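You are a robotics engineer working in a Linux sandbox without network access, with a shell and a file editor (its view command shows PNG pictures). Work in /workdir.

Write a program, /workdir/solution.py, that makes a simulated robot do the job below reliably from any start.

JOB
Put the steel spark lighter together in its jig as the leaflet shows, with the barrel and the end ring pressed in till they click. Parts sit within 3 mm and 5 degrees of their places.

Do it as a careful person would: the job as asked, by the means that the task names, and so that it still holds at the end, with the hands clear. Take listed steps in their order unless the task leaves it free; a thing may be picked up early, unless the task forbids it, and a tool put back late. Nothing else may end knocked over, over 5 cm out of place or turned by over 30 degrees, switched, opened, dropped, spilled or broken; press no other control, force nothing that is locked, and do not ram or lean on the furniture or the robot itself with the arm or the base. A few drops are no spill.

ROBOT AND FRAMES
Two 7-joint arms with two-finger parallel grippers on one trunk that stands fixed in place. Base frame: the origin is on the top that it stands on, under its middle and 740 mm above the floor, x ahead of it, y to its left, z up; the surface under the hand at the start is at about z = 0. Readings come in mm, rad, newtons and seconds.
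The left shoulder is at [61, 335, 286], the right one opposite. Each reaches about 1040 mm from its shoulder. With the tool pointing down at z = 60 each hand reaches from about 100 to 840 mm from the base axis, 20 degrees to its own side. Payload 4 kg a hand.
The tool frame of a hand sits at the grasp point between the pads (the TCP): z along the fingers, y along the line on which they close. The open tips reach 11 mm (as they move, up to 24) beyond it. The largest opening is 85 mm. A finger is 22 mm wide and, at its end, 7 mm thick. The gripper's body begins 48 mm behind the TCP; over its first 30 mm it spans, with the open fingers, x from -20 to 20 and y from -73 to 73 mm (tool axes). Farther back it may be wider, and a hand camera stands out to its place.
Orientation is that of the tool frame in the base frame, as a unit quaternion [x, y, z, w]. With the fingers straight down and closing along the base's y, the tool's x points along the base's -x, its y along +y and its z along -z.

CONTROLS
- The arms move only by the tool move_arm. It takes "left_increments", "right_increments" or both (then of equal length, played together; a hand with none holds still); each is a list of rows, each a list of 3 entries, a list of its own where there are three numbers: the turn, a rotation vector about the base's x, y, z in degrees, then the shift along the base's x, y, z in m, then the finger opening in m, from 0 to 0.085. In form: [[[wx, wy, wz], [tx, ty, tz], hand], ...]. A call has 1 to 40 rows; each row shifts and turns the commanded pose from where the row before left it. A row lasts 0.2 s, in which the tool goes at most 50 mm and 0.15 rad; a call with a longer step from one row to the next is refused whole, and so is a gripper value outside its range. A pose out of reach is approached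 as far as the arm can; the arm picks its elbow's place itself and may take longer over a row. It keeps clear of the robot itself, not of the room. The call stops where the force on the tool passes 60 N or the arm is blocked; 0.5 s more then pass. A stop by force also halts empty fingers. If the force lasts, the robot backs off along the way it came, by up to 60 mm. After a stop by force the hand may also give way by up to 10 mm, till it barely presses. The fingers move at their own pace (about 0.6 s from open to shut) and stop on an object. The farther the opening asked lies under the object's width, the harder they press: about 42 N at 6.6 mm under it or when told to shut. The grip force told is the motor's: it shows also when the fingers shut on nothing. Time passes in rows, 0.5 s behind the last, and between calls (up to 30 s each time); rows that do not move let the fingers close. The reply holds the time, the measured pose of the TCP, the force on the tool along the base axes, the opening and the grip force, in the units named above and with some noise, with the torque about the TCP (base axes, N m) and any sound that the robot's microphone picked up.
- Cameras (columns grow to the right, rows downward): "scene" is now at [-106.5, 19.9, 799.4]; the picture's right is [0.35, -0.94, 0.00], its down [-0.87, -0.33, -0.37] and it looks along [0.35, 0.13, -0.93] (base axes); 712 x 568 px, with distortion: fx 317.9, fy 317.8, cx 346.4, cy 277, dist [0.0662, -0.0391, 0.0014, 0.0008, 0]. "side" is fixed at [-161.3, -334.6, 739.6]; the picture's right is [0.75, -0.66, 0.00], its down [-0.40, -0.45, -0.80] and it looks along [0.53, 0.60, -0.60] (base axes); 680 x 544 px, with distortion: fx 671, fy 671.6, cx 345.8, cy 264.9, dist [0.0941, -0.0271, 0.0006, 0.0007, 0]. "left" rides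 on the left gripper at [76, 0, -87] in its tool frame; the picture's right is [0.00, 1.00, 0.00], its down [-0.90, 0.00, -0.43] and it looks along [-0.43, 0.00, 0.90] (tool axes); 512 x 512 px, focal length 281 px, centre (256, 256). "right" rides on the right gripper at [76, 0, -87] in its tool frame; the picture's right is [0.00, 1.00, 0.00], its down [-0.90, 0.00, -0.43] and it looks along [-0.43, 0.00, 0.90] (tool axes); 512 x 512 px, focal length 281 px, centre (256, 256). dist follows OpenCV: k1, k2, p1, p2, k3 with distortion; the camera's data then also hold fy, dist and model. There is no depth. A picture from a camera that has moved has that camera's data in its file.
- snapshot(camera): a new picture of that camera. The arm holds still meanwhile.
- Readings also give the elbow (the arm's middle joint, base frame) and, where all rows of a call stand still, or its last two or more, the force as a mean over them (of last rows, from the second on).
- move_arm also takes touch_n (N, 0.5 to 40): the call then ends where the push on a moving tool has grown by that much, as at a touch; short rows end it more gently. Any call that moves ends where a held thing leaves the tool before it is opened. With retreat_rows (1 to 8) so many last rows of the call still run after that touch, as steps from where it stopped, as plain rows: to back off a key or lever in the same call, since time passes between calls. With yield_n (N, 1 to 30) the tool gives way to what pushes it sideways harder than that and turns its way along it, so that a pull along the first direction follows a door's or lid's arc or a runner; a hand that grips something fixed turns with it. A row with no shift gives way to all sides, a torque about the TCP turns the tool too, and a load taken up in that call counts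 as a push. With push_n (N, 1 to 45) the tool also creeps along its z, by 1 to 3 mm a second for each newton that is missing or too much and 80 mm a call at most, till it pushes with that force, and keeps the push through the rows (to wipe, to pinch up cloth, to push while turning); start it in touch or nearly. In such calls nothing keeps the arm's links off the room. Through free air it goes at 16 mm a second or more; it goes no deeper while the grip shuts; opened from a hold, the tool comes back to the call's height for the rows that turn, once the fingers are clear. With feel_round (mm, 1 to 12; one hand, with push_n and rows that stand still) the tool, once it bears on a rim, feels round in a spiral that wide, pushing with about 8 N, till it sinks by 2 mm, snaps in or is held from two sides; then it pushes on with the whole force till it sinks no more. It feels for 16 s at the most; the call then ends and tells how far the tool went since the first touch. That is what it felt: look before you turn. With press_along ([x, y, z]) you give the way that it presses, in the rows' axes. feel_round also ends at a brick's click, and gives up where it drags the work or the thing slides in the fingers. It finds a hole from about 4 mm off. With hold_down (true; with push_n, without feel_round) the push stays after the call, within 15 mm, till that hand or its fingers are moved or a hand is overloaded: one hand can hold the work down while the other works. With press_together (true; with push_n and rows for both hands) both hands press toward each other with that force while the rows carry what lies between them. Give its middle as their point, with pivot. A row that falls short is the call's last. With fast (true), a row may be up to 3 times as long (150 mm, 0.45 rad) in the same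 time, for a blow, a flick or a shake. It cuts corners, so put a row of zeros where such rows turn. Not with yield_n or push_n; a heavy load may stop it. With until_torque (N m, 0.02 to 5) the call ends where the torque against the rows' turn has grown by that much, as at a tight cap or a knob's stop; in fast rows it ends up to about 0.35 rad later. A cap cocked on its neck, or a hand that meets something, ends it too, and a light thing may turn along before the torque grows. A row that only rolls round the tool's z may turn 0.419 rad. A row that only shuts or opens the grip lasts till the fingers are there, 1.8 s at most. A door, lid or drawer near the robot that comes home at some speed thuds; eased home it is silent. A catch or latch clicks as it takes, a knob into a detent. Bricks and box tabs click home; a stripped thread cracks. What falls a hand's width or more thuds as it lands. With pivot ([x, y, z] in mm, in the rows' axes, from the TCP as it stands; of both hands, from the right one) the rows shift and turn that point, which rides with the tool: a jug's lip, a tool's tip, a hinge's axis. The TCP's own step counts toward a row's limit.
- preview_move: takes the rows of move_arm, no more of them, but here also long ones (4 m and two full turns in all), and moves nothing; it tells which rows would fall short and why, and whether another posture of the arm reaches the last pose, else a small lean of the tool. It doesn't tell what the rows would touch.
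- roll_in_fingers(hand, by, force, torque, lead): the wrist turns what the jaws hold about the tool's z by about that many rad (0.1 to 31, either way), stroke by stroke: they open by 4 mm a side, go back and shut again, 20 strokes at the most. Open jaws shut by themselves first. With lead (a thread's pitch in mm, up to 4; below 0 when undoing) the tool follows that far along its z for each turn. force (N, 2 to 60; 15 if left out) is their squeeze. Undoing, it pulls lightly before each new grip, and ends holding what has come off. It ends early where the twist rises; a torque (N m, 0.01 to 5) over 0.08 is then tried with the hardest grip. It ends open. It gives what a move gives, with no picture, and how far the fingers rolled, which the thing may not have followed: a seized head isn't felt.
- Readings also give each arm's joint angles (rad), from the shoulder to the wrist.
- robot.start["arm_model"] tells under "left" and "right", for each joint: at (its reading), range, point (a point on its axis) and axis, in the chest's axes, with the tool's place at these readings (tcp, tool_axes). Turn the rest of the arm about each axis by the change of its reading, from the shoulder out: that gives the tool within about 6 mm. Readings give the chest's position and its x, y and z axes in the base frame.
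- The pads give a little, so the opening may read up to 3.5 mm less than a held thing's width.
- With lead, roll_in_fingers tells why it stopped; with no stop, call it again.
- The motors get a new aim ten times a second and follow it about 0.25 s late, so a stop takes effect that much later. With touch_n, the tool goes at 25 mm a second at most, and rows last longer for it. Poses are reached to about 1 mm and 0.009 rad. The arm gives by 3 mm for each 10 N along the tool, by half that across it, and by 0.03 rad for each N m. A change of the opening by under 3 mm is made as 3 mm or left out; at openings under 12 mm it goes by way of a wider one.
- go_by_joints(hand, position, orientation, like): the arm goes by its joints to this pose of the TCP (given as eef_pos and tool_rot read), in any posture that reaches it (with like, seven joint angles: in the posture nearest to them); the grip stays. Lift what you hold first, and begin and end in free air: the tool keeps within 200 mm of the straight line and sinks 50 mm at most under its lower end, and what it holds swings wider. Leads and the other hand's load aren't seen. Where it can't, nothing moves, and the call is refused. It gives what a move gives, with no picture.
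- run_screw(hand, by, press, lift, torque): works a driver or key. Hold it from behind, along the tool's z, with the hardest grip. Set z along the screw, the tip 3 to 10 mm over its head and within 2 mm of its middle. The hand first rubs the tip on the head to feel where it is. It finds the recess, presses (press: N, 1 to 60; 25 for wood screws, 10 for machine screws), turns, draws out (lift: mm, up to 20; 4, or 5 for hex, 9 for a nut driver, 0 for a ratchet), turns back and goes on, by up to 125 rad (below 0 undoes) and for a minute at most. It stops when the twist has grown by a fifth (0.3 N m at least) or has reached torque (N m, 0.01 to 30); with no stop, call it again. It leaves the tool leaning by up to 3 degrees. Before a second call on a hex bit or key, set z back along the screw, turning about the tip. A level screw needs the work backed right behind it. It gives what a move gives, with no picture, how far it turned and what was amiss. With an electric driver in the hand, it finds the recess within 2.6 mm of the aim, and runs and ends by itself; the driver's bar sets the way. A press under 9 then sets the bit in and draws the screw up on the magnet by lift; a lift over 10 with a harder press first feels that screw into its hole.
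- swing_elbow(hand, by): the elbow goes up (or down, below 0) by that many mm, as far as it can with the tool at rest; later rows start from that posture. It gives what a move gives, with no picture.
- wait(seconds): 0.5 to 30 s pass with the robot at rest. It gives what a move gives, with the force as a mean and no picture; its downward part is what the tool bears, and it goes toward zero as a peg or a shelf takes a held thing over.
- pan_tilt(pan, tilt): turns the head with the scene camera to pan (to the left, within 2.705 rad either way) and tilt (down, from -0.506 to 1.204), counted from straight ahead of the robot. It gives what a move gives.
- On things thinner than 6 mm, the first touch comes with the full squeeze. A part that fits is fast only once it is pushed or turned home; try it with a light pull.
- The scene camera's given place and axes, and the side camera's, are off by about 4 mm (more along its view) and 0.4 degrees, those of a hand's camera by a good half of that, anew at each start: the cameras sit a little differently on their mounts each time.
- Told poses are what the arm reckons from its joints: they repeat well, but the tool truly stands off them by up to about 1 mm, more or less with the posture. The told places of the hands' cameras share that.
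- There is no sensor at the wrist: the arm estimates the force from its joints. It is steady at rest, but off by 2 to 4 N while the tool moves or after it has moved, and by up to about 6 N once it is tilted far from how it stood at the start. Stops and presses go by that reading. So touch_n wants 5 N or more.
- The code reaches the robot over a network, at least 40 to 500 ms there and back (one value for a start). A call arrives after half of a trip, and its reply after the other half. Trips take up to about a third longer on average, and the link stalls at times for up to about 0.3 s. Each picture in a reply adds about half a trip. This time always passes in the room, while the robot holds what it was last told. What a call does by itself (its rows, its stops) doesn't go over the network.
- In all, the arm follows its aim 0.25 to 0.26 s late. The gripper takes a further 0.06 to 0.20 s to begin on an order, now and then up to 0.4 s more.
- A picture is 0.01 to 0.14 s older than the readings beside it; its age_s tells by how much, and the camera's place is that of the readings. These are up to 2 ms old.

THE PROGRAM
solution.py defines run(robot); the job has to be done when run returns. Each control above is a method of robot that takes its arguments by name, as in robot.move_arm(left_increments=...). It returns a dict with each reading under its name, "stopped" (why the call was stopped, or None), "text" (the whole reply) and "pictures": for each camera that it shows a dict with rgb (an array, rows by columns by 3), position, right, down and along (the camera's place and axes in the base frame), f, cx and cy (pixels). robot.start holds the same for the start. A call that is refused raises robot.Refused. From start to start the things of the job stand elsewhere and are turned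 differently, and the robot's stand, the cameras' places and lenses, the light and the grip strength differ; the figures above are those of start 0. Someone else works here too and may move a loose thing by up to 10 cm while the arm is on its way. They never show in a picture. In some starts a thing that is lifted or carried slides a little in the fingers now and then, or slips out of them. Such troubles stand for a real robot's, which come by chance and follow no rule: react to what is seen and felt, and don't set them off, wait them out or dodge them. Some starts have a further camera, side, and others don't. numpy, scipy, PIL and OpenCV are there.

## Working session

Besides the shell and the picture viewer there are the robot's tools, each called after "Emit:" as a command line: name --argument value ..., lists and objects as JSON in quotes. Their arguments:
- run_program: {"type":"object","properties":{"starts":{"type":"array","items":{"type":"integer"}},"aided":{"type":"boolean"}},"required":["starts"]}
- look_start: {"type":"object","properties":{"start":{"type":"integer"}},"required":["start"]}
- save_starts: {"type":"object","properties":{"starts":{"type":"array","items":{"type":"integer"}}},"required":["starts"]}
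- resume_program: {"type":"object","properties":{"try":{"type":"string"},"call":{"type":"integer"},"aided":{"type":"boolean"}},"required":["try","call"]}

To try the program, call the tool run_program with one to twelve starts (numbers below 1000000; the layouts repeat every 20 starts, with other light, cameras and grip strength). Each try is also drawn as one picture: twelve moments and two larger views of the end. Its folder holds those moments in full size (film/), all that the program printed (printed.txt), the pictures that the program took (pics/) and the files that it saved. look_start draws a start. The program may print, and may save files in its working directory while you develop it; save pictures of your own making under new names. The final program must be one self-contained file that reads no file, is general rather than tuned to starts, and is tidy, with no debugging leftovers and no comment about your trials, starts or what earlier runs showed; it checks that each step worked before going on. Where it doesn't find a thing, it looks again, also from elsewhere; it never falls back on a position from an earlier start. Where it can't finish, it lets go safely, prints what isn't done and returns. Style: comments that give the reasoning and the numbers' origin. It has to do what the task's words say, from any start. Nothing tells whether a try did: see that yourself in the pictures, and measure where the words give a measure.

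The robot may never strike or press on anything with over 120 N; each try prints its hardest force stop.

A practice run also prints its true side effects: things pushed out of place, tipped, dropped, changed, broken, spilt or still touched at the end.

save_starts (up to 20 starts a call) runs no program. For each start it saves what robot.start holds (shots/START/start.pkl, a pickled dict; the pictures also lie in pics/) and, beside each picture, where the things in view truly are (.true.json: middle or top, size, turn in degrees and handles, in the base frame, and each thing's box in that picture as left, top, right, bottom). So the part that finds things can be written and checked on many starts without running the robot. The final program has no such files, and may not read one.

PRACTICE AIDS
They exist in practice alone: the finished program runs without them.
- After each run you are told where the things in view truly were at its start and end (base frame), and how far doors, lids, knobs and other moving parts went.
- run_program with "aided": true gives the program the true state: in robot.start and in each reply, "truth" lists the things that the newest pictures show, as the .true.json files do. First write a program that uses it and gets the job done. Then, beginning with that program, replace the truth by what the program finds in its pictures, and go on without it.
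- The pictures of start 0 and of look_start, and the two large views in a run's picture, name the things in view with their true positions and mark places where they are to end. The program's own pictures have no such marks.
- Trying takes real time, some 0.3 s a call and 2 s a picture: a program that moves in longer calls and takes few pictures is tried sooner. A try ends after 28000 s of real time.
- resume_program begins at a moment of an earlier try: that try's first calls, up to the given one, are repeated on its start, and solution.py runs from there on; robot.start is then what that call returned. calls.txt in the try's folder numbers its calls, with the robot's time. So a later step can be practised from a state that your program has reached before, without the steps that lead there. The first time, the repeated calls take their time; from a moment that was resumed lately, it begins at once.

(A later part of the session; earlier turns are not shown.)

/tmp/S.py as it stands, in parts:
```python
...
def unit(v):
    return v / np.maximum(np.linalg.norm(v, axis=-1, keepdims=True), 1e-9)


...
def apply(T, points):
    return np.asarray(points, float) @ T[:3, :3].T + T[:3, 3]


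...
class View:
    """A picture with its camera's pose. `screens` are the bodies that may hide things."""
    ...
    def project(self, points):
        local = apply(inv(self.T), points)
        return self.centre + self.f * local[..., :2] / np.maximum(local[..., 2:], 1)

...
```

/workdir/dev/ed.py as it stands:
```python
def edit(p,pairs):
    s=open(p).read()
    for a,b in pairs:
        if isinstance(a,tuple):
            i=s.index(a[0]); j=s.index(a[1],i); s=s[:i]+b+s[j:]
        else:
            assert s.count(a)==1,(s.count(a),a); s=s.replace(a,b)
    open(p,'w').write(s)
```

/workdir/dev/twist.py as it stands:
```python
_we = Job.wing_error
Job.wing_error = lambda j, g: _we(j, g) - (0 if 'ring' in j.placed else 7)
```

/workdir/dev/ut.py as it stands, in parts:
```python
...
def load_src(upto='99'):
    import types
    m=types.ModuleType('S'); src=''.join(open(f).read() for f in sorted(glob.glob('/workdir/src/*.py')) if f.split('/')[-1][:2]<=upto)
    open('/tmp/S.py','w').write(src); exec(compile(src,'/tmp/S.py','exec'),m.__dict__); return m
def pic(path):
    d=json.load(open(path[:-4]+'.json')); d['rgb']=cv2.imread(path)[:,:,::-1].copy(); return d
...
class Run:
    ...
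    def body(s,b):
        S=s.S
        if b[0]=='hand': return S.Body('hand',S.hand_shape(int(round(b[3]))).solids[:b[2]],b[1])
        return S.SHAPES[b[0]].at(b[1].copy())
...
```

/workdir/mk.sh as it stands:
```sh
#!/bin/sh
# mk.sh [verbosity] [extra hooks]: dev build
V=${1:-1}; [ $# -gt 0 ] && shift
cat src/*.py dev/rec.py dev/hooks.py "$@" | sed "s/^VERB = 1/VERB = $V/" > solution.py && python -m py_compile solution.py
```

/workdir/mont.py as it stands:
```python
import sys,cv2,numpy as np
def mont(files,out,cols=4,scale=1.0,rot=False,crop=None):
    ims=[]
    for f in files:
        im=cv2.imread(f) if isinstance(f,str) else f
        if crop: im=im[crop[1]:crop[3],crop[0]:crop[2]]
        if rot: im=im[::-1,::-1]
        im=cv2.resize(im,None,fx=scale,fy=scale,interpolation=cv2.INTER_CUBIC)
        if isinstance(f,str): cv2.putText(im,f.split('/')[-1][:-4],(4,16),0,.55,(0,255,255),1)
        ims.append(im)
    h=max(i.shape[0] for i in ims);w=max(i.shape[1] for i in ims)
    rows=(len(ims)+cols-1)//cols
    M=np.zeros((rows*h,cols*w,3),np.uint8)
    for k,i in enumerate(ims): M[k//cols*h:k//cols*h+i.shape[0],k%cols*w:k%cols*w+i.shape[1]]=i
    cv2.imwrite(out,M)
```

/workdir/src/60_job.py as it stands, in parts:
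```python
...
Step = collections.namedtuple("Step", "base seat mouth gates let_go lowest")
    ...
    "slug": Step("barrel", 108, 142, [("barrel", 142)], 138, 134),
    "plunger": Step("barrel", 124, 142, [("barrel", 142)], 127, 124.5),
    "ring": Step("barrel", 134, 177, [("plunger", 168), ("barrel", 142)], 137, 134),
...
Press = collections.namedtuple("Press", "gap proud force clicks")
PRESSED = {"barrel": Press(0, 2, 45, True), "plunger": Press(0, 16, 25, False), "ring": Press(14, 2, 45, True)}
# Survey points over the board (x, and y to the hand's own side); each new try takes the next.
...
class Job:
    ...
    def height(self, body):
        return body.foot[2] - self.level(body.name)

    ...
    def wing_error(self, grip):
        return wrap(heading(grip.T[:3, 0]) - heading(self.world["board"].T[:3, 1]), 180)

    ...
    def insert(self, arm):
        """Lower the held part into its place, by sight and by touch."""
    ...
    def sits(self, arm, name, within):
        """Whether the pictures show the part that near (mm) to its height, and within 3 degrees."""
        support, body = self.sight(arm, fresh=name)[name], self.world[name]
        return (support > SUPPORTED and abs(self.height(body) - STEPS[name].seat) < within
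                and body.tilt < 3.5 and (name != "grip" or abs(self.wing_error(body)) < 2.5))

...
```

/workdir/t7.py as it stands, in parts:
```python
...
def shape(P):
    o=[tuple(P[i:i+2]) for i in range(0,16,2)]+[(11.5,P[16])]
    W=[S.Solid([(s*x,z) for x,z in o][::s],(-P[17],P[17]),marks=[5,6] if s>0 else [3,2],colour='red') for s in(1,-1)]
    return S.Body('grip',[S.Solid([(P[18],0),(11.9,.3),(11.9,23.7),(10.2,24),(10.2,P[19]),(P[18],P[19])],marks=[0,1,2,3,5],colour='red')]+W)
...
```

```bash
cd /workdir; cat src/10_geometry.py
```

```text
import collections
import contextlib
import functools
import itertools

import cv2
import numpy as np
from scipy.spatial.transform import Rotation

X, Y, Z = np.eye(3)


# --------------------------------------------------------------------------
# Frames (4 x 4 matrices, mm) and solids
# --------------------------------------------------------------------------

def unit(v):
    return v / np.maximum(np.linalg.norm(v, axis=-1, keepdims=True), 1e-9)


def angle(a, b):
    """Degrees between two directions."""
    return float(np.degrees(np.arccos(np.clip(unit(a) @ unit(b), -1, 1))))


def frame(rotation=None, origin=(0, 0, 0)):
    T = np.eye(4)
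    if rotation is not None:
        T[:3, :3] = rotation
    T[:3, 3] = origin
    return T


def shift(*offset):
    return frame(None, np.ravel(offset))


def turn(axis, degrees):
    return frame(Rotation.from_rotvec(unit(axis) * np.radians(degrees)).as_matrix())


def swing(a, b):
    """The shortest turn that takes direction a to direction b."""
    axis = np.cross(a, b)
    return turn(axis if np.linalg.norm(axis) > 1e-9 else X, angle(a, b))


def about(point, T):
    return shift(point) @ T @ shift(-np.asarray(point))


def inv(T):
    return frame(T[:3, :3].T, -T[:3, :3].T @ T[:3, 3])


def apply(T, points):
    return np.asarray(points, float) @ T[:3, :3].T + T[:3, 3]


def turn_vector(A, B):
    """The rotation vector (rad, base axes) that takes frame A's axes to B's."""
    return Rotation.from_matrix(B[:3, :3] @ A[:3, :3].T).as_rotvec()


def heading(v):
    return float(np.degrees(np.arctan2(v[1], v[0])))


def wrap(degrees, period=360):
    return (degrees + period / 2) % period - period / 2


def spaced(a, b, step):
    """Points about `step` apart on the segment from a to b, without its ends."""
    n = max(1, int(np.linalg.norm(b - a) / step))
    return a + (np.arange(n)[:, None] + 0.5) / n * (b - a)


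class Solid:
    """An anticlockwise outline, turned about z (r, z) or drawn along y (x, z).

    `marks` lists the corners of the outline that show as edges in a picture,
    `colour` names the colour class that the solid has, if it has one.
    """

    def __init__(self, outline, y=None, marks=None, colour=None):
        self.outline = np.array(outline, float)
        self.y = y
        self.marks = range(len(outline)) if marks is None else marks
        self.colour = colour
        (u0, z0), (u1, z1) = self.outline.min(0), self.outline.max(0)
        self.low = np.array([u0, y[0], z0] if y else [-u1, -u1, z0])
        self.high = np.array([u1, y[1], z1] if y else [u1, u1, z1])
        self.corners = np.vstack([[(u, y[0], z), (u, y[1], z)] if y else circle(u, z, 2.5)[0] for u, z in self.outline])

    def sides(self):
        return zip(self.outline, np.roll(self.outline, -1, 0))

    def distance(self, points, reach):
        """Signed distance of each point; anything beyond `reach` reads as `reach`."""
        result = np.full(len(points), float(reach))
        near = np.all((points > self.low - reach) & (points < self.high + reach), 1)
        if not near.any():
            return result
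        x, y, z = points[near].T
        u = x if self.y else np.hypot(x, y)
        squared, inside = np.full(len(u), np.inf), np.zeros(len(u), bool)
        for (u0, z0), (u1, z1) in self.sides():
            if not self.y and u0 == u1 == 0:
                continue
            du, dz = u1 - u0, z1 - z0
            t = np.clip(((u - u0) * du + (z - z0) * dz) / (du * du + dz * dz), 0, 1)
            squared = np.minimum(squared, (u - u0 - t * du) ** 2 + (z - z0 - t * dz) ** 2)
            if dz:
                inside ^= ((z0 > z) != (z1 > z)) & (u < u0 + (z - z0) * du / dz)
        d = np.sqrt(squared) * np.where(inside, -1, 1)
        if self.y:
            side = np.maximum(self.y[0] - y, y - self.y[1])
            d = np.where((d > 0) & (side > 0), np.hypot(d, side), np.maximum(d, side))
        result[near] = np.minimum(d, reach)
        return result

    def skin(self, step):
        """Points on the surface, about `step` apart, the corners among them."""
        profile = np.vstack([np.vstack([a, spaced(a, b, step)]) for a, b in self.sides()])
        if self.y:
            xs, ys, zs = (np.linspace(a, b, 2 + int((b - a) / step)) for a, b in zip(self.low, self.high))
            ends = np.array(list(itertools.product(xs[1:-1], self.y, zs[1:-1]))).reshape(-1, 3)
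            return np.vstack([[(u, y, z) for u, z in profile for y in ys], ends[self.distance(ends, 1) <= 0]])
        return np.vstack([circle(r, z, step)[0] for r, z in profile if r > 0])

    def edges(self, eye, step):
        """Points and tangents of the creases and of the outline as seen from `eye`."""
        curves, lines = [], []
        if self.y:
            for a, b in self.sides():
                lines += [((a[0], y, a[1]), (b[0], y, b[1])) for y in self.y if len(self.marks)]
            for u, z in self.outline[list(self.marks)]:
                lines.append(((u, self.y[0], z), (u, self.y[1], z)))
        else:
            curves = [circle(r, z, step) for r, z in self.outline[list(self.marks)] if r > 0]
            for (r0, z0), (r1, z1) in self.sides():
                if z1 - z0 < 2 or r0 == 0:
                    continue
                # The sight line grazes a cone where it stands square to its normal.
                grazing = (r0 + (r1 - r0) / (z1 - z0) * (eye[2] - z0)) / max(np.hypot(*eye[:2]), 1e-6)
                if abs(grazing) < 1:
                    for a in np.arctan2(eye[1], eye[0]) + np.arccos(grazing) * np.array([-1, 1]):
                        c, s = np.cos(a), np.sin(a)
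                        lines.append(((r0 * c, r0 * s, z0), (r1 * c, r1 * s, z1)))
        for a, b in np.array(lines, float):
            points = spaced(a, b, step)
            curves.append((points, np.tile(unit(b - a), (len(points), 1))))
        return curves


def circle(r, z, step):
    a = np.linspace(0, 2 * np.pi, max(8, int(2 * np.pi * r / step)), endpoint=False)
    c, s = np.cos(a), np.sin(a)
    return np.c_[r * c, r * s, z + 0 * a], np.c_[-s, c, 0 * a]


def box(x, y, z, **options):
    return Solid([(x[0], z[0]), (x[1], z[0]), (x[1], z[1]), (x[0], z[1])], sorted(y), **options)


def rod(r, z, **options):
    return Solid([(0, z[0]), (r, z[0]), (r, z[1]), (0, z[1])], **options)


class Body:
    """Solids at a pose in the base frame."""

    def __init__(self, name, solids, T=None):
        self.name, self.solids = name, solids
        self.T = np.eye(4) if T is None else T
        self.low = np.min([s.low for s in solids], 0)
        self.high = np.max([s.high for s in solids], 0)

    def at(self, T):
        return Body(self.name, self.solids, T)

    @property
    def foot(self):
        return self.T[:3, 3]

    @property
    def axis(self):
        return self.T[:3, 2]

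    @property
    def middle(self):
        return apply(self.T, (self.low + self.high) / 2)

    @property
    def top(self):
        return apply(self.T, (0, 0, self.high[2]))

    @property
    def tilt(self):
        return angle(self.axis, Z)

    @property
    def corners(self):
        return apply(self.T, np.vstack([s.corners for s in self.solids]))

    def skin(self, step):
        return apply(self.T, np.vstack([s.skin(step) for s in self.solids]))

    def distance(self, points, reach):
        local = apply(inv(self.T), points)
        result = np.full(len(points), float(reach))
        near = np.all((local > self.low - reach) & (local < self.high + reach), 1)
        if near.any():
            result[near] = np.min([s.distance(local[near], reach) for s in self.solids], 0)
        return result
```

```bash
cd /workdir; cat > t21.py <<'E'
import sys; sys.path.insert(0,'dev')
from ut import *
S=load_src()
L=pickle.load(open('runs/022_start9/L.pkl','rb'))
ims=[]
for n,(y0,y1) in (('069',(-135,-35)),('072',(-50,50))):
    v=S.View(pic(f'runs/022_start9/pics/{n}_left.png'))
    px=8
    ys=np.arange(y1,y0,-1/px); ss=np.arange(135,0,-1/px)
    u=S.unit(np.array([96.5,0,265.]))
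    P=ss[:,None,None]*u+ys[None,:,None]*np.array([0,1.,0])
    p=v.project(S.apply(L,P.reshape(-1,3))).reshape(len(ss),len(ys),2).astype(np.float32)
    im=cv2.remap(np.ascontiguousarray(v.rgb[:,:,::-1]),p[...,0],p[...,1],cv2.INTER_CUBIC)
    for y in range(0,im.shape[0],50): cv2.line(im,(0,y),(12,y),(255,0,0),1); cv2.putText(im,str(y),(14,y+4),0,.35,(255,0,0),1)
    ims.append(im)
cv2.imwrite('a.png',np.hstack(ims))
E
OMP_NUM_THREADS=1 python t21.py
```

```text
[ WARN:0@0.615] global loadsave.cpp:1063 imwrite_ Unsupported depth image for selected encoder is fallbacked to CV_8U.
```

View /workdir/a.png

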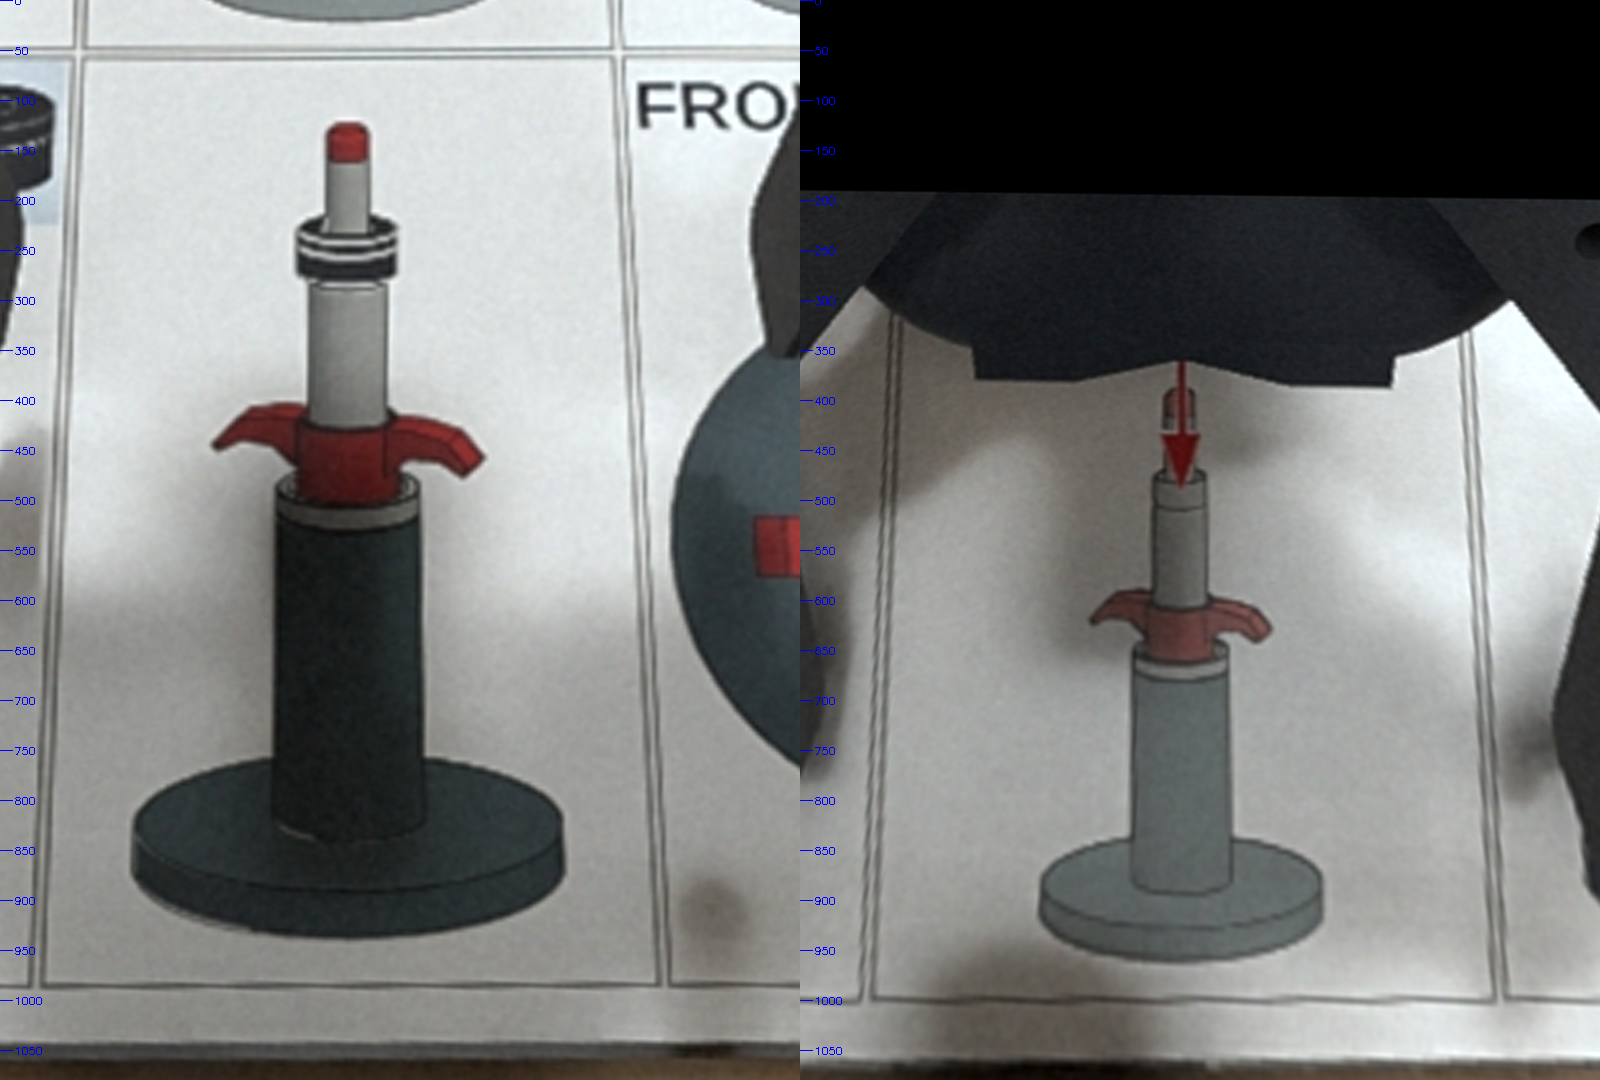

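```bash
cd /workdir; python - <<'E'
import sys; sys.path.insert(0,'dev')
from ed import edit
edit('src/60_job.py',[
('"plunger": Step("barrel", 124, 142, [("barrel", 142)], 127, 124.5)','"plunger": Step("barrel", 122, 142, [("barrel", 142)], 127, 123)'),
('"plunger": Press(0, 16, 25, False)','"plunger": Press(0, 18, 25, False)'),
('''        """Whether the pictures show the part that near (mm) to its height, and within 3 degrees."""''','''        """Whether the pictures show the part upright and that near (mm) to its height.

        The plunger's lean is left out: the bore and the ring's hole keep it under 4 degrees.
        """'''),
('and body.tilt < 3.5 and (name != "grip" or abs(self.wing_error(body)) < 2.5))','and (name == "plunger" or body.tilt < 4) and (name != "grip" or abs(self.wing_error(body)) < 2.5))'),
])
E
./mk.sh 1 dev/twist.py; cat src/40_arms.py
```

```text
# --------------------------------------------------------------------------
# Arms: reach, routes and moves
# --------------------------------------------------------------------------

class Setback(Exception):
    """A step didn't work out; the message says what was seen or felt."""


class NoWay(Setback):
    """No free route was found, so nothing has moved."""


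class Slip(Setback):
    """The held part has left the fingers."""


# Link lengths from the robot's arm model; a link is at most 50 mm in radius.
UPPER_ARM, FOREARM, WRIST, LINK_RADIUS = 421, 314, 309.5, 50
# The least gap (mm) kept from each thing: about twice the error of its place.
MARGINS = {"table": 1, "board": 1, "leaflet": 2.5, "wall": 5, "robot": 15, "hand": 15, "link": 15}
PART_MARGIN = 1.2
# Routes keep this much more, and stay above the tallest loose part (the plunger
# on the board, 64 mm), in case someone has put it elsewhere.
ROUTE_ROOM, ROUTE_FLOOR = 12, 75
# A shelf hangs over the table, with brackets down to 710 mm. With the TCP under this
# height the wrist stays below them; the elbow can't reach that high so far ahead.
CEILING = 350
# A route's ends are lifted, or an empty hand is drawn back along its fingers: (up, back).
# Its middle may bow out: upward, away from the robot or toward it.
ENDS = [(up, 0) for up in (0, 20, 45, 75, 110, 150, 200, 260)] + [(0, 80), (0, 150), (60, 150)]
BOWS = ((0, 0, 0), (0, 0, 70), (90, 0, 0), (-70, 0, 0), (90, 0, 70))
# The joint angles at home with the elbow upright; the two arms count them mirrored.
HOME_JOINTS = np.radians([4, 5, 45, 97, -4, 79, 41]).tolist()


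def cheapest(options):
    """The options whose first entry, their cost, is finite, in order."""
    return sorted((o for o in options if o[0] < np.inf), key=lambda o: o[0])


def eased(A, B, spin, mm, bow=(0, 0, 0), stretch=(0, 1)):
    """Poses from A to B that start and end slowly, with steps of at most mm and 8 degrees.

    The tool's axis swings the short way while the tool spins about it by `spin`.
    The way's middle lies off the straight line by `bow`; `stretch` picks a part of the way.
    """
    tilt = Rotation.from_matrix(swing(A[:3, 2], B[:3, 2])[:3, :3]).as_rotvec()
    line, arch = (B - A)[:3, 3], 4 * np.array(bow)
    length = max(np.linalg.norm(line + arch), np.linalg.norm(line - arch))
    rows = max(length / mm, np.hypot(np.degrees(np.linalg.norm(tilt)), spin) / 8) * (stretch[1] - stretch[0])
    n = int(np.ceil(rows)) + 2
    speeds = np.r_[0.35, 0.7, np.ones(max(n - 3, 0)), 0.7, 0.35] if rows > 1 else np.ones(1)
    return [frame(Rotation.from_rotvec(s * tilt).as_matrix() @ A[:3, :3], A[:3, 3] + s * line + s * (1 - s) * arch)
            @ turn(Z, s * spin) for s in np.interp(np.cumsum(speeds), (0, speeds.sum()), stretch)]


def clearances(poses, points, obstacles, reach):
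    """For each pose, what the points have left over the obstacles' margins, `reach` at the most."""
    points = np.vstack([apply(T, points) for T in poses])
    least = np.full(len(points), float(reach))
    for body in obstacles:
        margin = MARGINS.get(body.name, PART_MARGIN)
        least = np.minimum(least, body.distance(points, reach + margin) - margin)
    return least.reshape(len(poses), -1).min(1)


class Arm:
    """One arm. `readings` and `world` (bodies by name) are shared with the other one."""

    def __init__(self, robot, side, readings, world):
        self.robot, self.side, self.readings, self.world = robot, side, readings, world
        self.sign = 1 if side == "left" else -1
        self.shoulder = np.array([60.0, 330 * self.sign, 286])
        # Out to the side, where the hand is clear of the board and of the other arm's work.
        self.home = shift(340, 530 * self.sign, 310) @ turn(Z, 180) @ DOWN
        self.other = None
        self.opening = 85          # the opening last asked for
        self.load = None           # the held part, in the tool frame
        self.width = 0             # its width between the pads
        self.mount = np.eye(4)     # from the camera's told pose to its true one
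        self.tint = None           # the board's colour in its first picture
        self.aim = self.T          # the pose last asked for

    def read(self, what):
        return np.array(self.readings[f"{self.side}_{what}"], float)

    @property
    def T(self):
        return frame(Rotation.from_quat(self.read("tool_rot")).as_matrix(), self.read("eef_pos"))

    @property
    def gap(self):
        return int(np.clip(np.round(self.read("finger_gap")), 0, 85))

    @property
    def held(self):
        """The held part in the base frame."""
        return self.load.at(self.T @ self.load.T)

    def holds(self):
        """Whether the gap is the part's width; the pads may give by 3.5 mm."""
        return -3.5 < self.read("finger_gap") - self.width < 2.5

    def posture(self, T):
        """Elbow, wrist and the last joint's roll (degrees) with the elbow held high."""
        wrist = apply(T, (0, 0, -WRIST))
        span, line = np.linalg.norm(wrist - self.shoulder), unit(wrist - self.shoulder)
        along = np.clip((span ** 2 + UPPER_ARM ** 2 - FOREARM ** 2) / (2 * span), -UPPER_ARM, UPPER_ARM)
        elbow = self.shoulder + along * line + np.sqrt(UPPER_ARM ** 2 - along ** 2) * unit(Z - line[2] * line)
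        hinge = np.cross(wrist - elbow, T[:3, 2]) @ T[:3, :3]
        return elbow, wrist, float(np.degrees(np.arctan2(-hinge[0], -hinge[1])))

    def strain(self, T):
        """0 in an easy posture, rising to 1 a little short of the joints' ends."""
        elbow, wrist, roll = self.posture(T)
        span, bend = np.linalg.norm(wrist - self.shoulder), angle(wrist - elbow, T[:3, 2])
        twist = angle(np.cross(elbow - self.shoulder, wrist - elbow), np.cross(wrist - elbow, T[:3, 2]))
        # The joints allow spans of 262 to 722 mm, a bend of 117 and a roll of 175
        # degrees; with the wrist nearly straight, its joints would whip round.
        # The roll bars no route, since a route's spin always leads away from its ends.
        return max(0, (span - 640) / 65, (330 - span) / 50, (bend - 98) / 12, (45 - bend) / 20,
                   (twist - 70) / 40, min((abs(roll) - 125) / 38, 1.05))

    def effort(self, *poses):
        """The cost of working at these poses; infinite if one of them is out of reach."""
        strain = max(self.strain(T) for T in poses)
        return np.inf if strain > 1 else 2 * strain ** 2 + abs(self.posture(poses[0])[2]) / 300

    def bodies(self, T=None):
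        """The arm as an obstacle for the other one: as it stands, or at the pose T."""
        elbow, T, gap = (self.read("elbow"), self.T, self.gap) if T is None else (self.posture(T)[0], T, 85)
        joints = [self.shoulder, elbow, apply(T, (0, 0, -WRIST))]
        links = [Body("link", [rod(LINK_RADIUS, (-30, np.linalg.norm(b - a) + 30))], shift(a) @ swing(Z, b - a))
                 for a, b in zip(joints, joints[1:])]
        return links + [hand_shape(gap).at(T)]

    def obstacles(self, without=None, other_at=None):
        return [b for b in self.world.values() if b.name != without] + self.other.bodies(other_at)

    def points(self, gap, load=None):
        return hand_points(gap) if load is None else np.vstack([hand_points(gap), load.skin(6)])

    def room(self, poses, gap, obstacles, load=None):
        """What the arm has left over the margins at the tightest of the poses."""
        joints = [self.posture(T)[:2] for T in poses]
        bones = np.vstack([np.vstack([np.linspace(self.shoulder, e, 9)[4:], np.linspace(e, w, 9)]) for e, w in joints])
        tall = [b for b in obstacles if b.name in MARGINS]
        least = clearances([np.eye(4)], bones, tall, LINK_RADIUS + ROUTE_ROOM)[0] - LINK_RADIUS
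        return least if least < 0 else min(least, clearances(poses, self.points(gap, load), obstacles, ROUTE_ROOM).min())

    def note(self, reply):
        """Take in a reply. False if its call ended early."""
        self.readings.update(reply)
        self.readings["sounds"] += [line for line in reply["text"].splitlines() if line.startswith("heard")]
        return not reply["stopped"] and "out of reach" not in reply["text"]

    def play(self, poses, rest=0, **options):
        """Run the poses as rows. False if the call ended early."""
        poses = [self.aim] + list(poses)
        poses += poses[-1:] * rest
        rows = [[np.degrees(turn_vector(A, B)).tolist(), ((B - A)[:3, 3] / 1000).tolist(), self.opening / 1000]
                for A, B in zip(poses, poses[1:])]
        whole = all(self.note(self.robot.move_arm(**{self.side + "_increments": rows[i:i + 40]}, **options))
                    for i in range(0, len(rows), 40))
        # Friction makes the tool hunt round its aim by about 0.4 mm and 0.2 degrees.
        # That is averaged out; a bigger miss means that the robot has changed the aim.
        miss = np.r_[(self.T - poses[-1])[:3, 3], turn_vector(poses[-1], self.T)]
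        hunting = np.repeat([np.linalg.norm(miss[:3]) < 1.6, np.linalg.norm(miss[3:]) < 0.015], 3)
        self.aim = nudge(miss * np.where(hunting, 0.25, 1), poses[-1][:3, 3]) @ poses[-1]
        return whole

    def slide(self, goal, mm=15, **options):
        """Go straight to a pose nearby, in rows of that length."""
        left = inv(swing(self.aim[:3, 2], goal[:3, 2]) @ self.aim) @ goal
        return self.play(eased(self.aim, goal, heading(left[:3, 0]), mm), **options)

    def rise(self, height, mm=15):
        return self.slide(shift(0, 0, height) @ self.aim, mm)

    def set_fingers(self, opening):
        self.opening = opening
        self.play([], rest=3)

    def settle(self, goal, point, within):
        """Come down the last 2 mm anew, a few times at most, till `point` (tool frame) is that near sideways."""
        for _ in range(3):
            if np.linalg.norm((apply(goal, point) - apply(self.T, point))[:2]) < within:
                break
            self.play([shift(0, 0, z) @ goal for z in (2, 2, 1.3, 0.6, 0)], touch_n=6)

    def spin_to(self, goal):
        """The spin about the tool's axis that leads to the goal and keeps the last joint between its ends."""
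        roll, joint = self.posture(self.aim)[2], self.sign * np.degrees(self.read("joint angles")[6])
        swung = frame((swing(self.aim[:3, 2], goal[:3, 2]) @ self.aim)[:3, :3], goal[:3, 3])
        return self.posture(goal)[2] - (joint + wrap(roll - joint) + wrap(self.posture(swung)[2] - roll))

    def route(self, goal):
        """The stages of the shortest free way: straight out, across (bowed if need be) and straight in."""
        spin, obstacles = self.spin_to(goal), self.obstacles()
        # Empty fingers change their gap on the way.
        gaps = {self.gap} if self.load else {self.gap, self.opening}
        local, mm = self.points(min(gaps), self.load), 25 if self.load else 45

        def spare(poses):
            if any(T[2, 3] > CEILING or apply(T, local)[:, 2].min() < ROUTE_FLOOR or self.strain(T) > 1.3 for T in poses):
                return -np.inf
            return min(self.room(poses, gap, obstacles, self.load) for gap in gaps)

        def ends(end, gap, least):
            for up, back in ENDS:
                T = shift(0, 0, up) @ end @ shift(0, 0, -back)
                if not (back and self.load) and (room := spare([T])) >= 0:
                    if self.room(eased(T, end, 0, 12), gap, obstacles, self.load) >= least:
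                        yield up + 2 * back, T, room

        # A hand that starts within a margin may leave it, but mustn't go deeper.
        starts = ends(self.aim, self.gap, min(0, self.room([self.aim], self.gap, obstacles, self.load) - 1))
        goals = ends(goal, self.gap if self.load else self.opening, 0)
        ways = [(a + b + 4 * np.linalg.norm(bow), min(room_a, room_b), A, B, bow)
                for (a, A, room_a), (b, B, room_b), bow in itertools.product(starts, goals, BOWS)]
        best, way = -1, None
        for _, most, A, B, bow in cheapest(ways):
            # A longer way has to gain a millimetre.
            if most >= best + 1 and (room := spare(eased(A, B, spin, 15, bow))) >= best + 1:
                best, way = min(room, most), (A, B, bow)
        if not way:
            raise NoWay(f"the {self.side} hand has no free way")
        A, B, bow = way
        # The elbow sinks sideways by about half the tool's turn, so a stage turns by 60 degrees at the most.
        cuts = np.linspace(0, 1, 2 + int(np.hypot(spin, angle(A[:3, 2], B[:3, 2])) / 60))
        stages = [eased(A, B, spin, mm, bow, stretch) for stretch in zip(cuts, cuts[1:])]
        stages[0] = eased(self.aim, A, 0, mm) + stages[0]
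        stages[-1] += eased(B, goal, 0, mm)
        return stages

    def wound(self):
        """Whether the elbow has gone round behind the shoulder. Reaching ahead would then run the first joint into its end."""
        first, second = np.degrees(self.read("joint angles")[:2])
        return second < -5 and abs(first) > 60

    def follow(self, stage):
        """Run a stage of a route, and raise the elbow again. False if the tool fell short."""
        arrived = self.play(stage)
        if self.readings["stopped"]:
            raise Setback(f"on its way the arm was {self.readings['stopped']}")
        sag = self.posture(self.T)[0][2] - self.read("elbow")[2]
        if sag > 15:
            self.note(self.robot.swing_elbow(hand=self.side, by=float(min(sag, 400))))
        return arrived and np.linalg.norm((self.T - stage[-1])[:3, 3]) < 8

    def travel(self, goal):
        if self.wound() and goal is not self.home:
            self.park()
        if not any(all(map(self.follow, self.route(goal))) for _ in range(2)):
            raise Setback(f"the {self.side} hand fell short of its aim")

    def park(self):
        """Go home, and unwind the shoulder there, in free air. If there is no way, the other arm makes room first."""
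        if np.linalg.norm((self.T - self.home)[:3, 3]) > 10:
            try:
                self.travel(self.home)
            except NoWay:
                self.other.travel(self.other.home)
                self.travel(self.home)
        if self.wound():
            self.note(self.robot.go_by_joints(hand=self.side, position=self.home[:3, 3].tolist(), like=HOME_JOINTS,
                                              orientation=Rotation.from_matrix(self.home[:3, :3]).as_quat().tolist()))
            self.aim = self.T

    def look(self):
        self.note(self.robot.snapshot(camera=self.side))
        fingers = Body("hand", hand_shape(self.gap).solids[:9], self.T)
        view = View(self.readings["pictures"][self.side], self.mount, [fingers] + self.other.bodies(), self.tint)
        self.tint = self.tint or view.tint
        return view


def stance(target, distance, azimuth, elevation, pitch=0, aside=0):
    """The tool pose whose camera sees the target from that way, with the tool pitched toward it."""
    T = turn(Z, azimuth + 180) @ DOWN @ turn(Y, -pitch)
    eye = target + apply(turn(Z, azimuth) @ turn(Y, -elevation), (distance, aside, 0))
    return shift(eye) @ T @ shift(-LENS)
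```

Emit:
run_program --starts '[109,103]' --aided true

```text
start 109: the program ran to its end; ended at 679 s after 335 calls; force stops 0; side effects: none; picture: runs/023_start109/film.png
truly, at the start (base frame, mm): finger grip middle [243.0, 58.0, 23.0], turned -127.0 degrees; long electrode middle [418.0, 128.0, 54.0], turned -90.0 degrees; piezo crystal middle [467.0, 53.0, 20.0], turned 121.0 degrees; striker slug middle [438.0, -101.0, 18.0], turned 96.0 degrees; push plunger middle [455.0, -167.0, 37.0], turned 94.0 degrees; steel barrel middle [417.0, 68.0, 82.0], turned -90.0 degrees; end ring middle [255.0, -130.0, 17.0], turned 176.0 degrees; spark lighter leaflet middle [599.0, -34.0, 133.0], turned -87.0 degrees; upright jig middle [365.0, -30.0, 57.0], turned -90.0 degrees; spark lighter board middle [355.0, -30.0, 28.0], turned -90.0 degrees
truly, at the end (base frame, mm): finger grip middle [365.0, -30.0, 109.0], turned -90.0 degrees; long electrode middle [365.0, -30.0, 72.0], turned -126.0 degrees; piezo crystal middle [365.0, -31.0, 124.0], turned 7.0 degrees; striker slug middle [365.0, -31.0, 140.0], turned 101.0 degrees; push plunger middle [366.0, -30.0, 173.0], turned 103.0 degrees; steel barrel middle [365.0, -30.0, 96.0], turned -112.0 degrees; end ring middle [365.0, -30.0, 165.0], turned -174.0 degrees
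.1
#143 t285  gate ('barrel', 142) True h 135.7 F [-0.1  1.1  1.2] looks 1
#150 t295  gate ('barrel', 66) True h 63.3 F [-1.2  1.6  1.3] looks 2
#160 t330  bore electrode True 0.110
#167 t346 inspect crystal right [468.  53.  20.] tilt 0 e[ 0.8  0.4 -0.3]/0
#173 t358  pick right cost 0.4 lean 0 pitch 0 gap 14.1
#188 t384  gate ('barrel', 142) True h 136.4 F [-0.8  2.2  1. ] looks 2
#194 t397  bore crystal True 0.720
#198 t403 inspect slug right [ 440. -101.   18.] tilt 0 e[ 1.7 -0.1 -0.1]/0
#205 t423  pick left cost 0.3 lean 0 pitch 0 gap 14.1
#219 t448  gate ('barrel', 142) True h 138.2 F [-0.1  1.6  1.7] looks 2
#227 t471  bore slug True 0.000
#234 t486 inspect plunger right [ 457. -167.   37.] tilt 0 e[ 1.5 -0.   0.5]/0
#241 t501  pick right cost 0.4 lean 0 pitch 0 gap 10.8
#255 t528  gate ('barrel', 142) True h 124.0 F [ 0.6  0.2 16.7] looks 2
#259 t534  sight plunger h 123.1 off [ 0.3  -0.36] tilt 0.5 wing -1.1 sup [0.63 0.57 0.58 0.59] e[0.1 0.1 0.3]/1
#267 t548  sight plunger h 120.5 off [ 0.08 -0.23] tilt 2.5 wing -0.2 sup [0.62 0.56 0.59 0.6 ] e[ 0.4  0.5 -0.1]/3
#267 t548  press plunger []
#274 t565 inspect ring left [ 255. -129.   18.] tilt 0 e[0.2 0.5 0.5]/0
#280 t577  pick left cost 0.5 lean 0 pitch 0 gap 24.9
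#293 t608  gate ('plunger', 168) True h 161.1 F [-0.7  0.1  0.1] looks 1
#299 t618  gate ('barrel', 142) True h 135.1 F [0.5 0.6 2.5] looks 1
#303 t622  sight ring h 135.7 off [-0.06  0.43] tilt 0.5 wing -0.4 sup [0.65 0.57 0.65 0.63 0.71] e[-0.5 -0.1  0.6]/0
#311 t638  sight ring h 134.4 off [0.06 0.06] tilt 0.8 wing 6.3 sup [0.66 0.59 0.68 0.57 0.69] e[-0.5  0.8  0.4]/0
#311 t638  press ring ['heard: snap']
#313 t638  sight grip h 85.9 off [ 0.99 -0.76] tilt 0.8 wing 6.3 sup [0.66 0.67 0.56 0.69 0.59] e[-0.6  0.7 -0.2]/0
#321 t654  sight grip h 86.1 off [ 0.7  -0.42] tilt 0.9 wing 0.1 sup [0.66 0.69 0.58 0.71 0.58] e[-0.4 -0.3  0. ]/0
#321 t654  straighten looks 2 wing 0.1
#323 t654  sight grip h 86.1 off [ 0.7  -0.42] tilt 1.0 wing 0.1 sup [0.66 0.69 0.59 0.71 0.58] e[-0.4 -0.3  0. ]/0
#325 t654  sight barrel h -71.9 off [-0.06 -0.01] tilt 0.0 wing -0.1 sup [0.66 0.58 0.58 0.71 0.69] e[-0.3 -0.2  0. ]/0
#327 t654  sight plunger h 121.8 off [ 0.95 -0.33] tilt 1.3 wing -0.1 sup [0.66 0.57 0.7  0.71 0.59] e[-0.4  0.1  0.2]/2
#329 t654  sight ring h 134.6 off [-0.09  0.21] tilt 0.7 wing -0.2 sup [0.66 0.57 0.7  0.58 0.71] e[-0.4  0.1  0.5]/0
The lighter is put together, and the barrel and the ring have clicked.
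END t=680 calls=335 cpu=80

start 103: the program ran to its end; ended at 772 s after 351 calls; force stops 0; side effects: none; picture: runs/023_start103/film.png
truly, at the start (base frame, mm): finger grip middle [494.0, 193.0, 12.0], turned -90.0 degrees; long electrode middle [418.0, 178.0, 54.0], turned -90.0 degrees; piezo crystal middle [290.0, 9.0, 20.0], turned -53.0 degrees; striker slug middle [343.0, -188.0, 18.0], turned 151.0 degrees; push plunger middle [439.0, -173.0, 37.0], turned -172.0 degrees; steel barrel middle [417.0, 118.0, 82.0], turned -90.0 degrees; end ring middle [367.0, 118.0, 17.0], turned 92.0 degrees; upright jig middle [365.0, 20.0, 57.0], turned -90.0 degrees; spark lighter leaflet middle [603.0, 50.0, 133.0], turned -90.0 degrees; spark lighter board middle [355.0, 20.0, 28.0], turned -90.0 degrees
truly, at the end (base frame, mm): finger grip middle [366.0, 20.0, 109.0], turned 90.0 degrees; long electrode middle [365.0, 20.0, 72.0], turned -98.0 degrees; piezo crystal middle [366.0, 20.0, 124.0], turned -38.0 degrees; striker slug middle [366.0, 21.0, 140.0], turned 165.0 degrees; push plunger middle [366.0, 20.0, 173.0], turned -175.0 degrees; steel barrel middle [366.0, 20.0, 96.0], turned -111.0 degrees; end ring middle [366.0, 20.0, 165.0], turned 102.0 degrees
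itch 0 gap 14.0
#172 t393  gate ('barrel', 142) True h 135.5 F [ 1.7 -0.4  0.8] looks 1
#180 t405  gate ('barrel', 66) True h 65.0 F [0.4 0.8 1.8] looks 2
#186 t419  bore electrode True 0.081
#191 t431 inspect crystal right [292.   8.  20.] tilt 0 e[ 1.5 -1.1 -0.2]/0
#197 t447  pick right cost 1.2 lean 0 pitch 0 gap 14.0
#211 t476  gate ('barrel', 142) True h 136.0 F [ 0.3  1.3 -0.5] looks 2
#218 t497  bore crystal True 0.795
#224 t512 inspect slug left [ 342. -189.   18.] tilt 0 e[-1.1 -1.1 -0.1]/0
#230 t525  pick left cost 0.0 lean 0 pitch 0 gap 14.0
#242 t545  gate ('barrel', 142) True h 135.9 F [ 0.5 -0.4  1.3] looks 2
#248 t560  bore slug True 0.000
#253 t571 inspect plunger right [ 440. -174.   38.] tilt 0 e[ 1.5 -0.8  1.2]/0
#260 t591  pick left cost 0.4 lean 0 pitch 0 gap 10.8
#274 t619  gate ('barrel', 142) True h 122.3 F [ 0.2  0.3 11. ] looks 2
#278 t626  sight plunger h 121.8 off [0.25 0.33] tilt 2.1 wing -2.4 sup [0.64 0.54 0.54 0.67] e[-0.7 -1.3  0.4]/2
#286 t641  sight plunger h 120.6 off [0.42 0.09] tilt 0.9 wing -2.3 sup [0.64 0.54 0.55 0.65] e[-0.5 -0.5 -0. ]/1
#286 t641  press plunger []
#293 t660 inspect ring right [368. 117.  17.] tilt 0 e[ 1.5 -0.8  0.2]/0
#299 t673  pick right cost 0.6 lean 0 pitch 0 gap 24.8
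#311 t699  gate ('plunger', 168) True h 161.5 F [-0.9  0.4  0.1] looks 1
#316 t709  gate ('barrel', 142) True h 135.6 F [-0.7  0.   3.3] looks 1
#320 t713  sight ring h 135.5 off [0.62 0.19] tilt 0.7 wing -2.5 sup [0.6  0.57 0.56 0.62 0.69] e[-0.1 -0.5  0.5]/0
#328 t732  sight ring h 134.3 off [-0.16 -0.68] tilt 0.9 wing 4.3 sup [0.59 0.54 0.6  0.64 0.64] e[-0.3 -1.7  0.2]/0
#328 t732  press ring ['heard: snap']
#330 t732  sight grip h 86.1 off [0.97 0.26] tilt 0.4 wing 4.4 sup [0.6  0.58 0.64 0.64 0.54] e[-0.5 -1.7  0.1]/0
#338 t750  sight grip h 86.0 off [0.89 0.58] tilt 0.5 wing 0.0 sup [0.6  0.59 0.63 0.63 0.54] e[-0.4 -1.4 -0. ]/0
#338 t750  straighten looks 2 wing 0.0
#340 t750  sight grip h 85.9 off [0.89 0.54] tilt 0.6 wing 0.1 sup [0.6  0.61 0.61 0.64 0.54] e[-0.4 -1.4 -0.1]/0
#342 t750  sight barrel h -72.0 off [0.35 0.5 ] tilt 0.0 wing 0.0 sup [0.6  0.55 0.62 0.64 0.61] e[-0.1 -1.  -0. ]/0
#344 t750  sight plunger h 120.9 off [0.62 0.53] tilt 1.4 wing 0.1 sup [0.6  0.55 0.57 0.64 0.62] e[-0.  -1.  -0.7]/0
#346 t750  sight ring h 134.3 off [ 0.05 -0.31] tilt 0.9 wing -0.0 sup [0.6  0.54 0.57 0.62 0.64] e[-0.1 -1.5  0.3]/0
The lighter is put together, and the barrel and the ring have clicked.
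END t=772 calls=351 cpu=93
```

View /workdir/runs/023_start103/film.png

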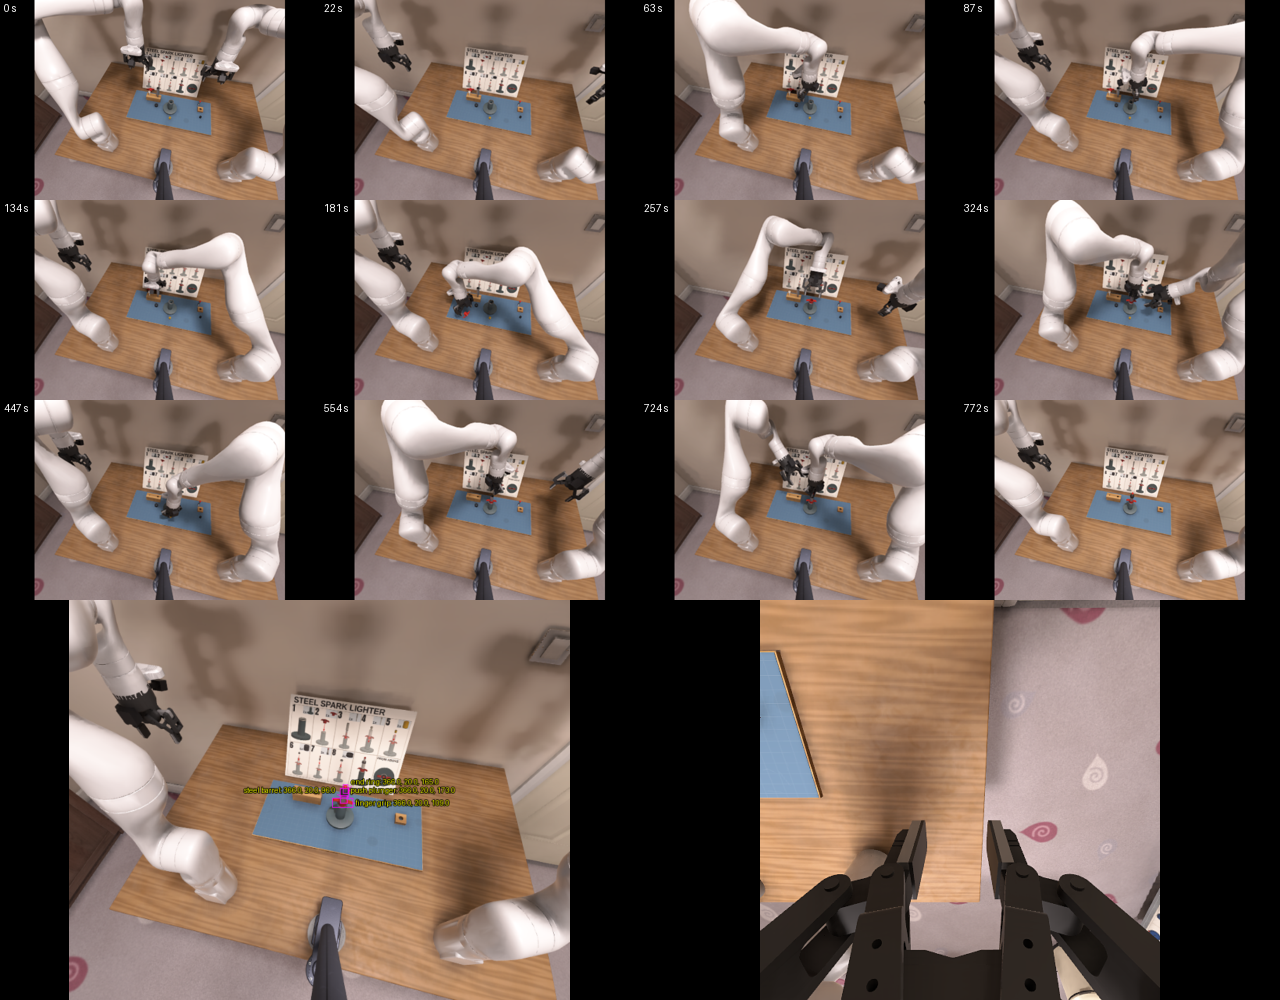

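```bash
cd /workdir; ./mk.sh 1; grep -c . solution.py; grep -v "sight" runs/023_start103/printed.txt | head -24
```

```text
1558
#49 t109 survey 2 missing []
#58 t134 inspect grip right [494. 192.  12.] tilt 89 e[ 0.2 -0.8  0.1]/90
#64 t159  pick right cost 9.4 lean 16 pitch 100 gap 64.8
#71 t181  set down right [True] F [-0.4  0.6  0.6]
#75 t187 inspect grip right [284. 170.  23.] tilt 90 e[ 1.  -1.1  0.1]/90
#85 t213  pick left cost 8.3 lean 45 pitch 45 gap 65.5
#100 t245  gate ('jig', 92) True h 86.8 F [-0.2 -0.6 -0.2] looks 1
#113 t272 inspect barrel left [416. 117.  82.] tilt 0 e[-0.6 -1.1 -0.4]/0
#119 t286  pick left cost 0.0 lean 0 pitch 0 gap 18.7
#136 t322  gate ('grip', 5) True h -70.7 F [-1.  -0.4  6.2] looks 1
#148 t342  press barrel ['heard: snap']
#154 t356 inspect electrode left [418. 177.  53.] tilt 0 e[-0.2 -1.  -0.7]/1
#160 t370  pick left cost 0.7 lean 0 pitch 0 gap 14.0
#172 t393  gate ('barrel', 142) True h 135.5 F [ 1.7 -0.4  0.8] looks 1
#180 t405  gate ('barrel', 66) True h 65.0 F [0.4 0.8 1.8] looks 2
#186 t419  bore electrode True 0.081
#191 t431 inspect crystal right [292.   8.  20.] tilt 0 e[ 1.5 -1.1 -0.2]/0
#197 t447  pick right cost 1.2 lean 0 pitch 0 gap 14.0
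#211 t476  gate ('barrel', 142) True h 136.0 F [ 0.3  1.3 -0.5] looks 2
#218 t497  bore crystal True 0.795
#224 t512 inspect slug left [ 342. -189.   18.] tilt 0 e[-1.1 -1.1 -0.1]/0
#230 t525  pick left cost 0.0 lean 0 pitch 0 gap 14.0
#242 t545  gate ('barrel', 142) True h 135.9 F [ 0.5 -0.4  1.3] looks 2
#248 t560  bore slug True 0.000
```

Emit:
run_program --starts '[110,112,113,115,100,106]' --aided true

```text
start 110: the simulator could not run this start; take another

start 112: the simulator could not run this start; take another

start 113: the simulator could not run this start; take another

start 115: the simulator could not run this start; take another

start 100: the simulator could not run this start; take another

start 106: the simulator could not run this start; take another
```

```bash
cd /workdir; ls runs | tail -8; df -h . /tmp | cat; free -m; python -m py_compile solution.py && echo compiled; wc -l solution.py; ps aux --sort=-%cpu | head -5 | cut -c1-160
```

```text
023_start103
023_start109
024_start100
024_start106
024_start110
024_start112
024_start113
024_start115
Filesystem      Size  Used Avail Use% Mounted on
/dev/vda        252G  2.9G   79G   4% /
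/dev/vda        252G  2.9G   79G   4% /
               total        used        free      shared  buff/cache   available
Mem:            3984         275        3800          13          65        3709
Swap:              0           0           0
compiled
1828 solution.py
USER       PID %CPU %MEM    VSZ   RSS TTY      STAT START   TIME COMMAND
root        50  1.5  0.0      0     0 ?        S    01:41   5:34 [kswapd0]
root         1  0.3  0.3  66216 13680 ?        S<Ll 01:41   1:18 /process_api --firecracker-init --addr 0.0.0.0:2024 --max-ws-buffer-size 32768 --block-local-co
root      6245  0.1  0.0      0     0 ?        I    07:25   0:00 [kdamond.0]
```

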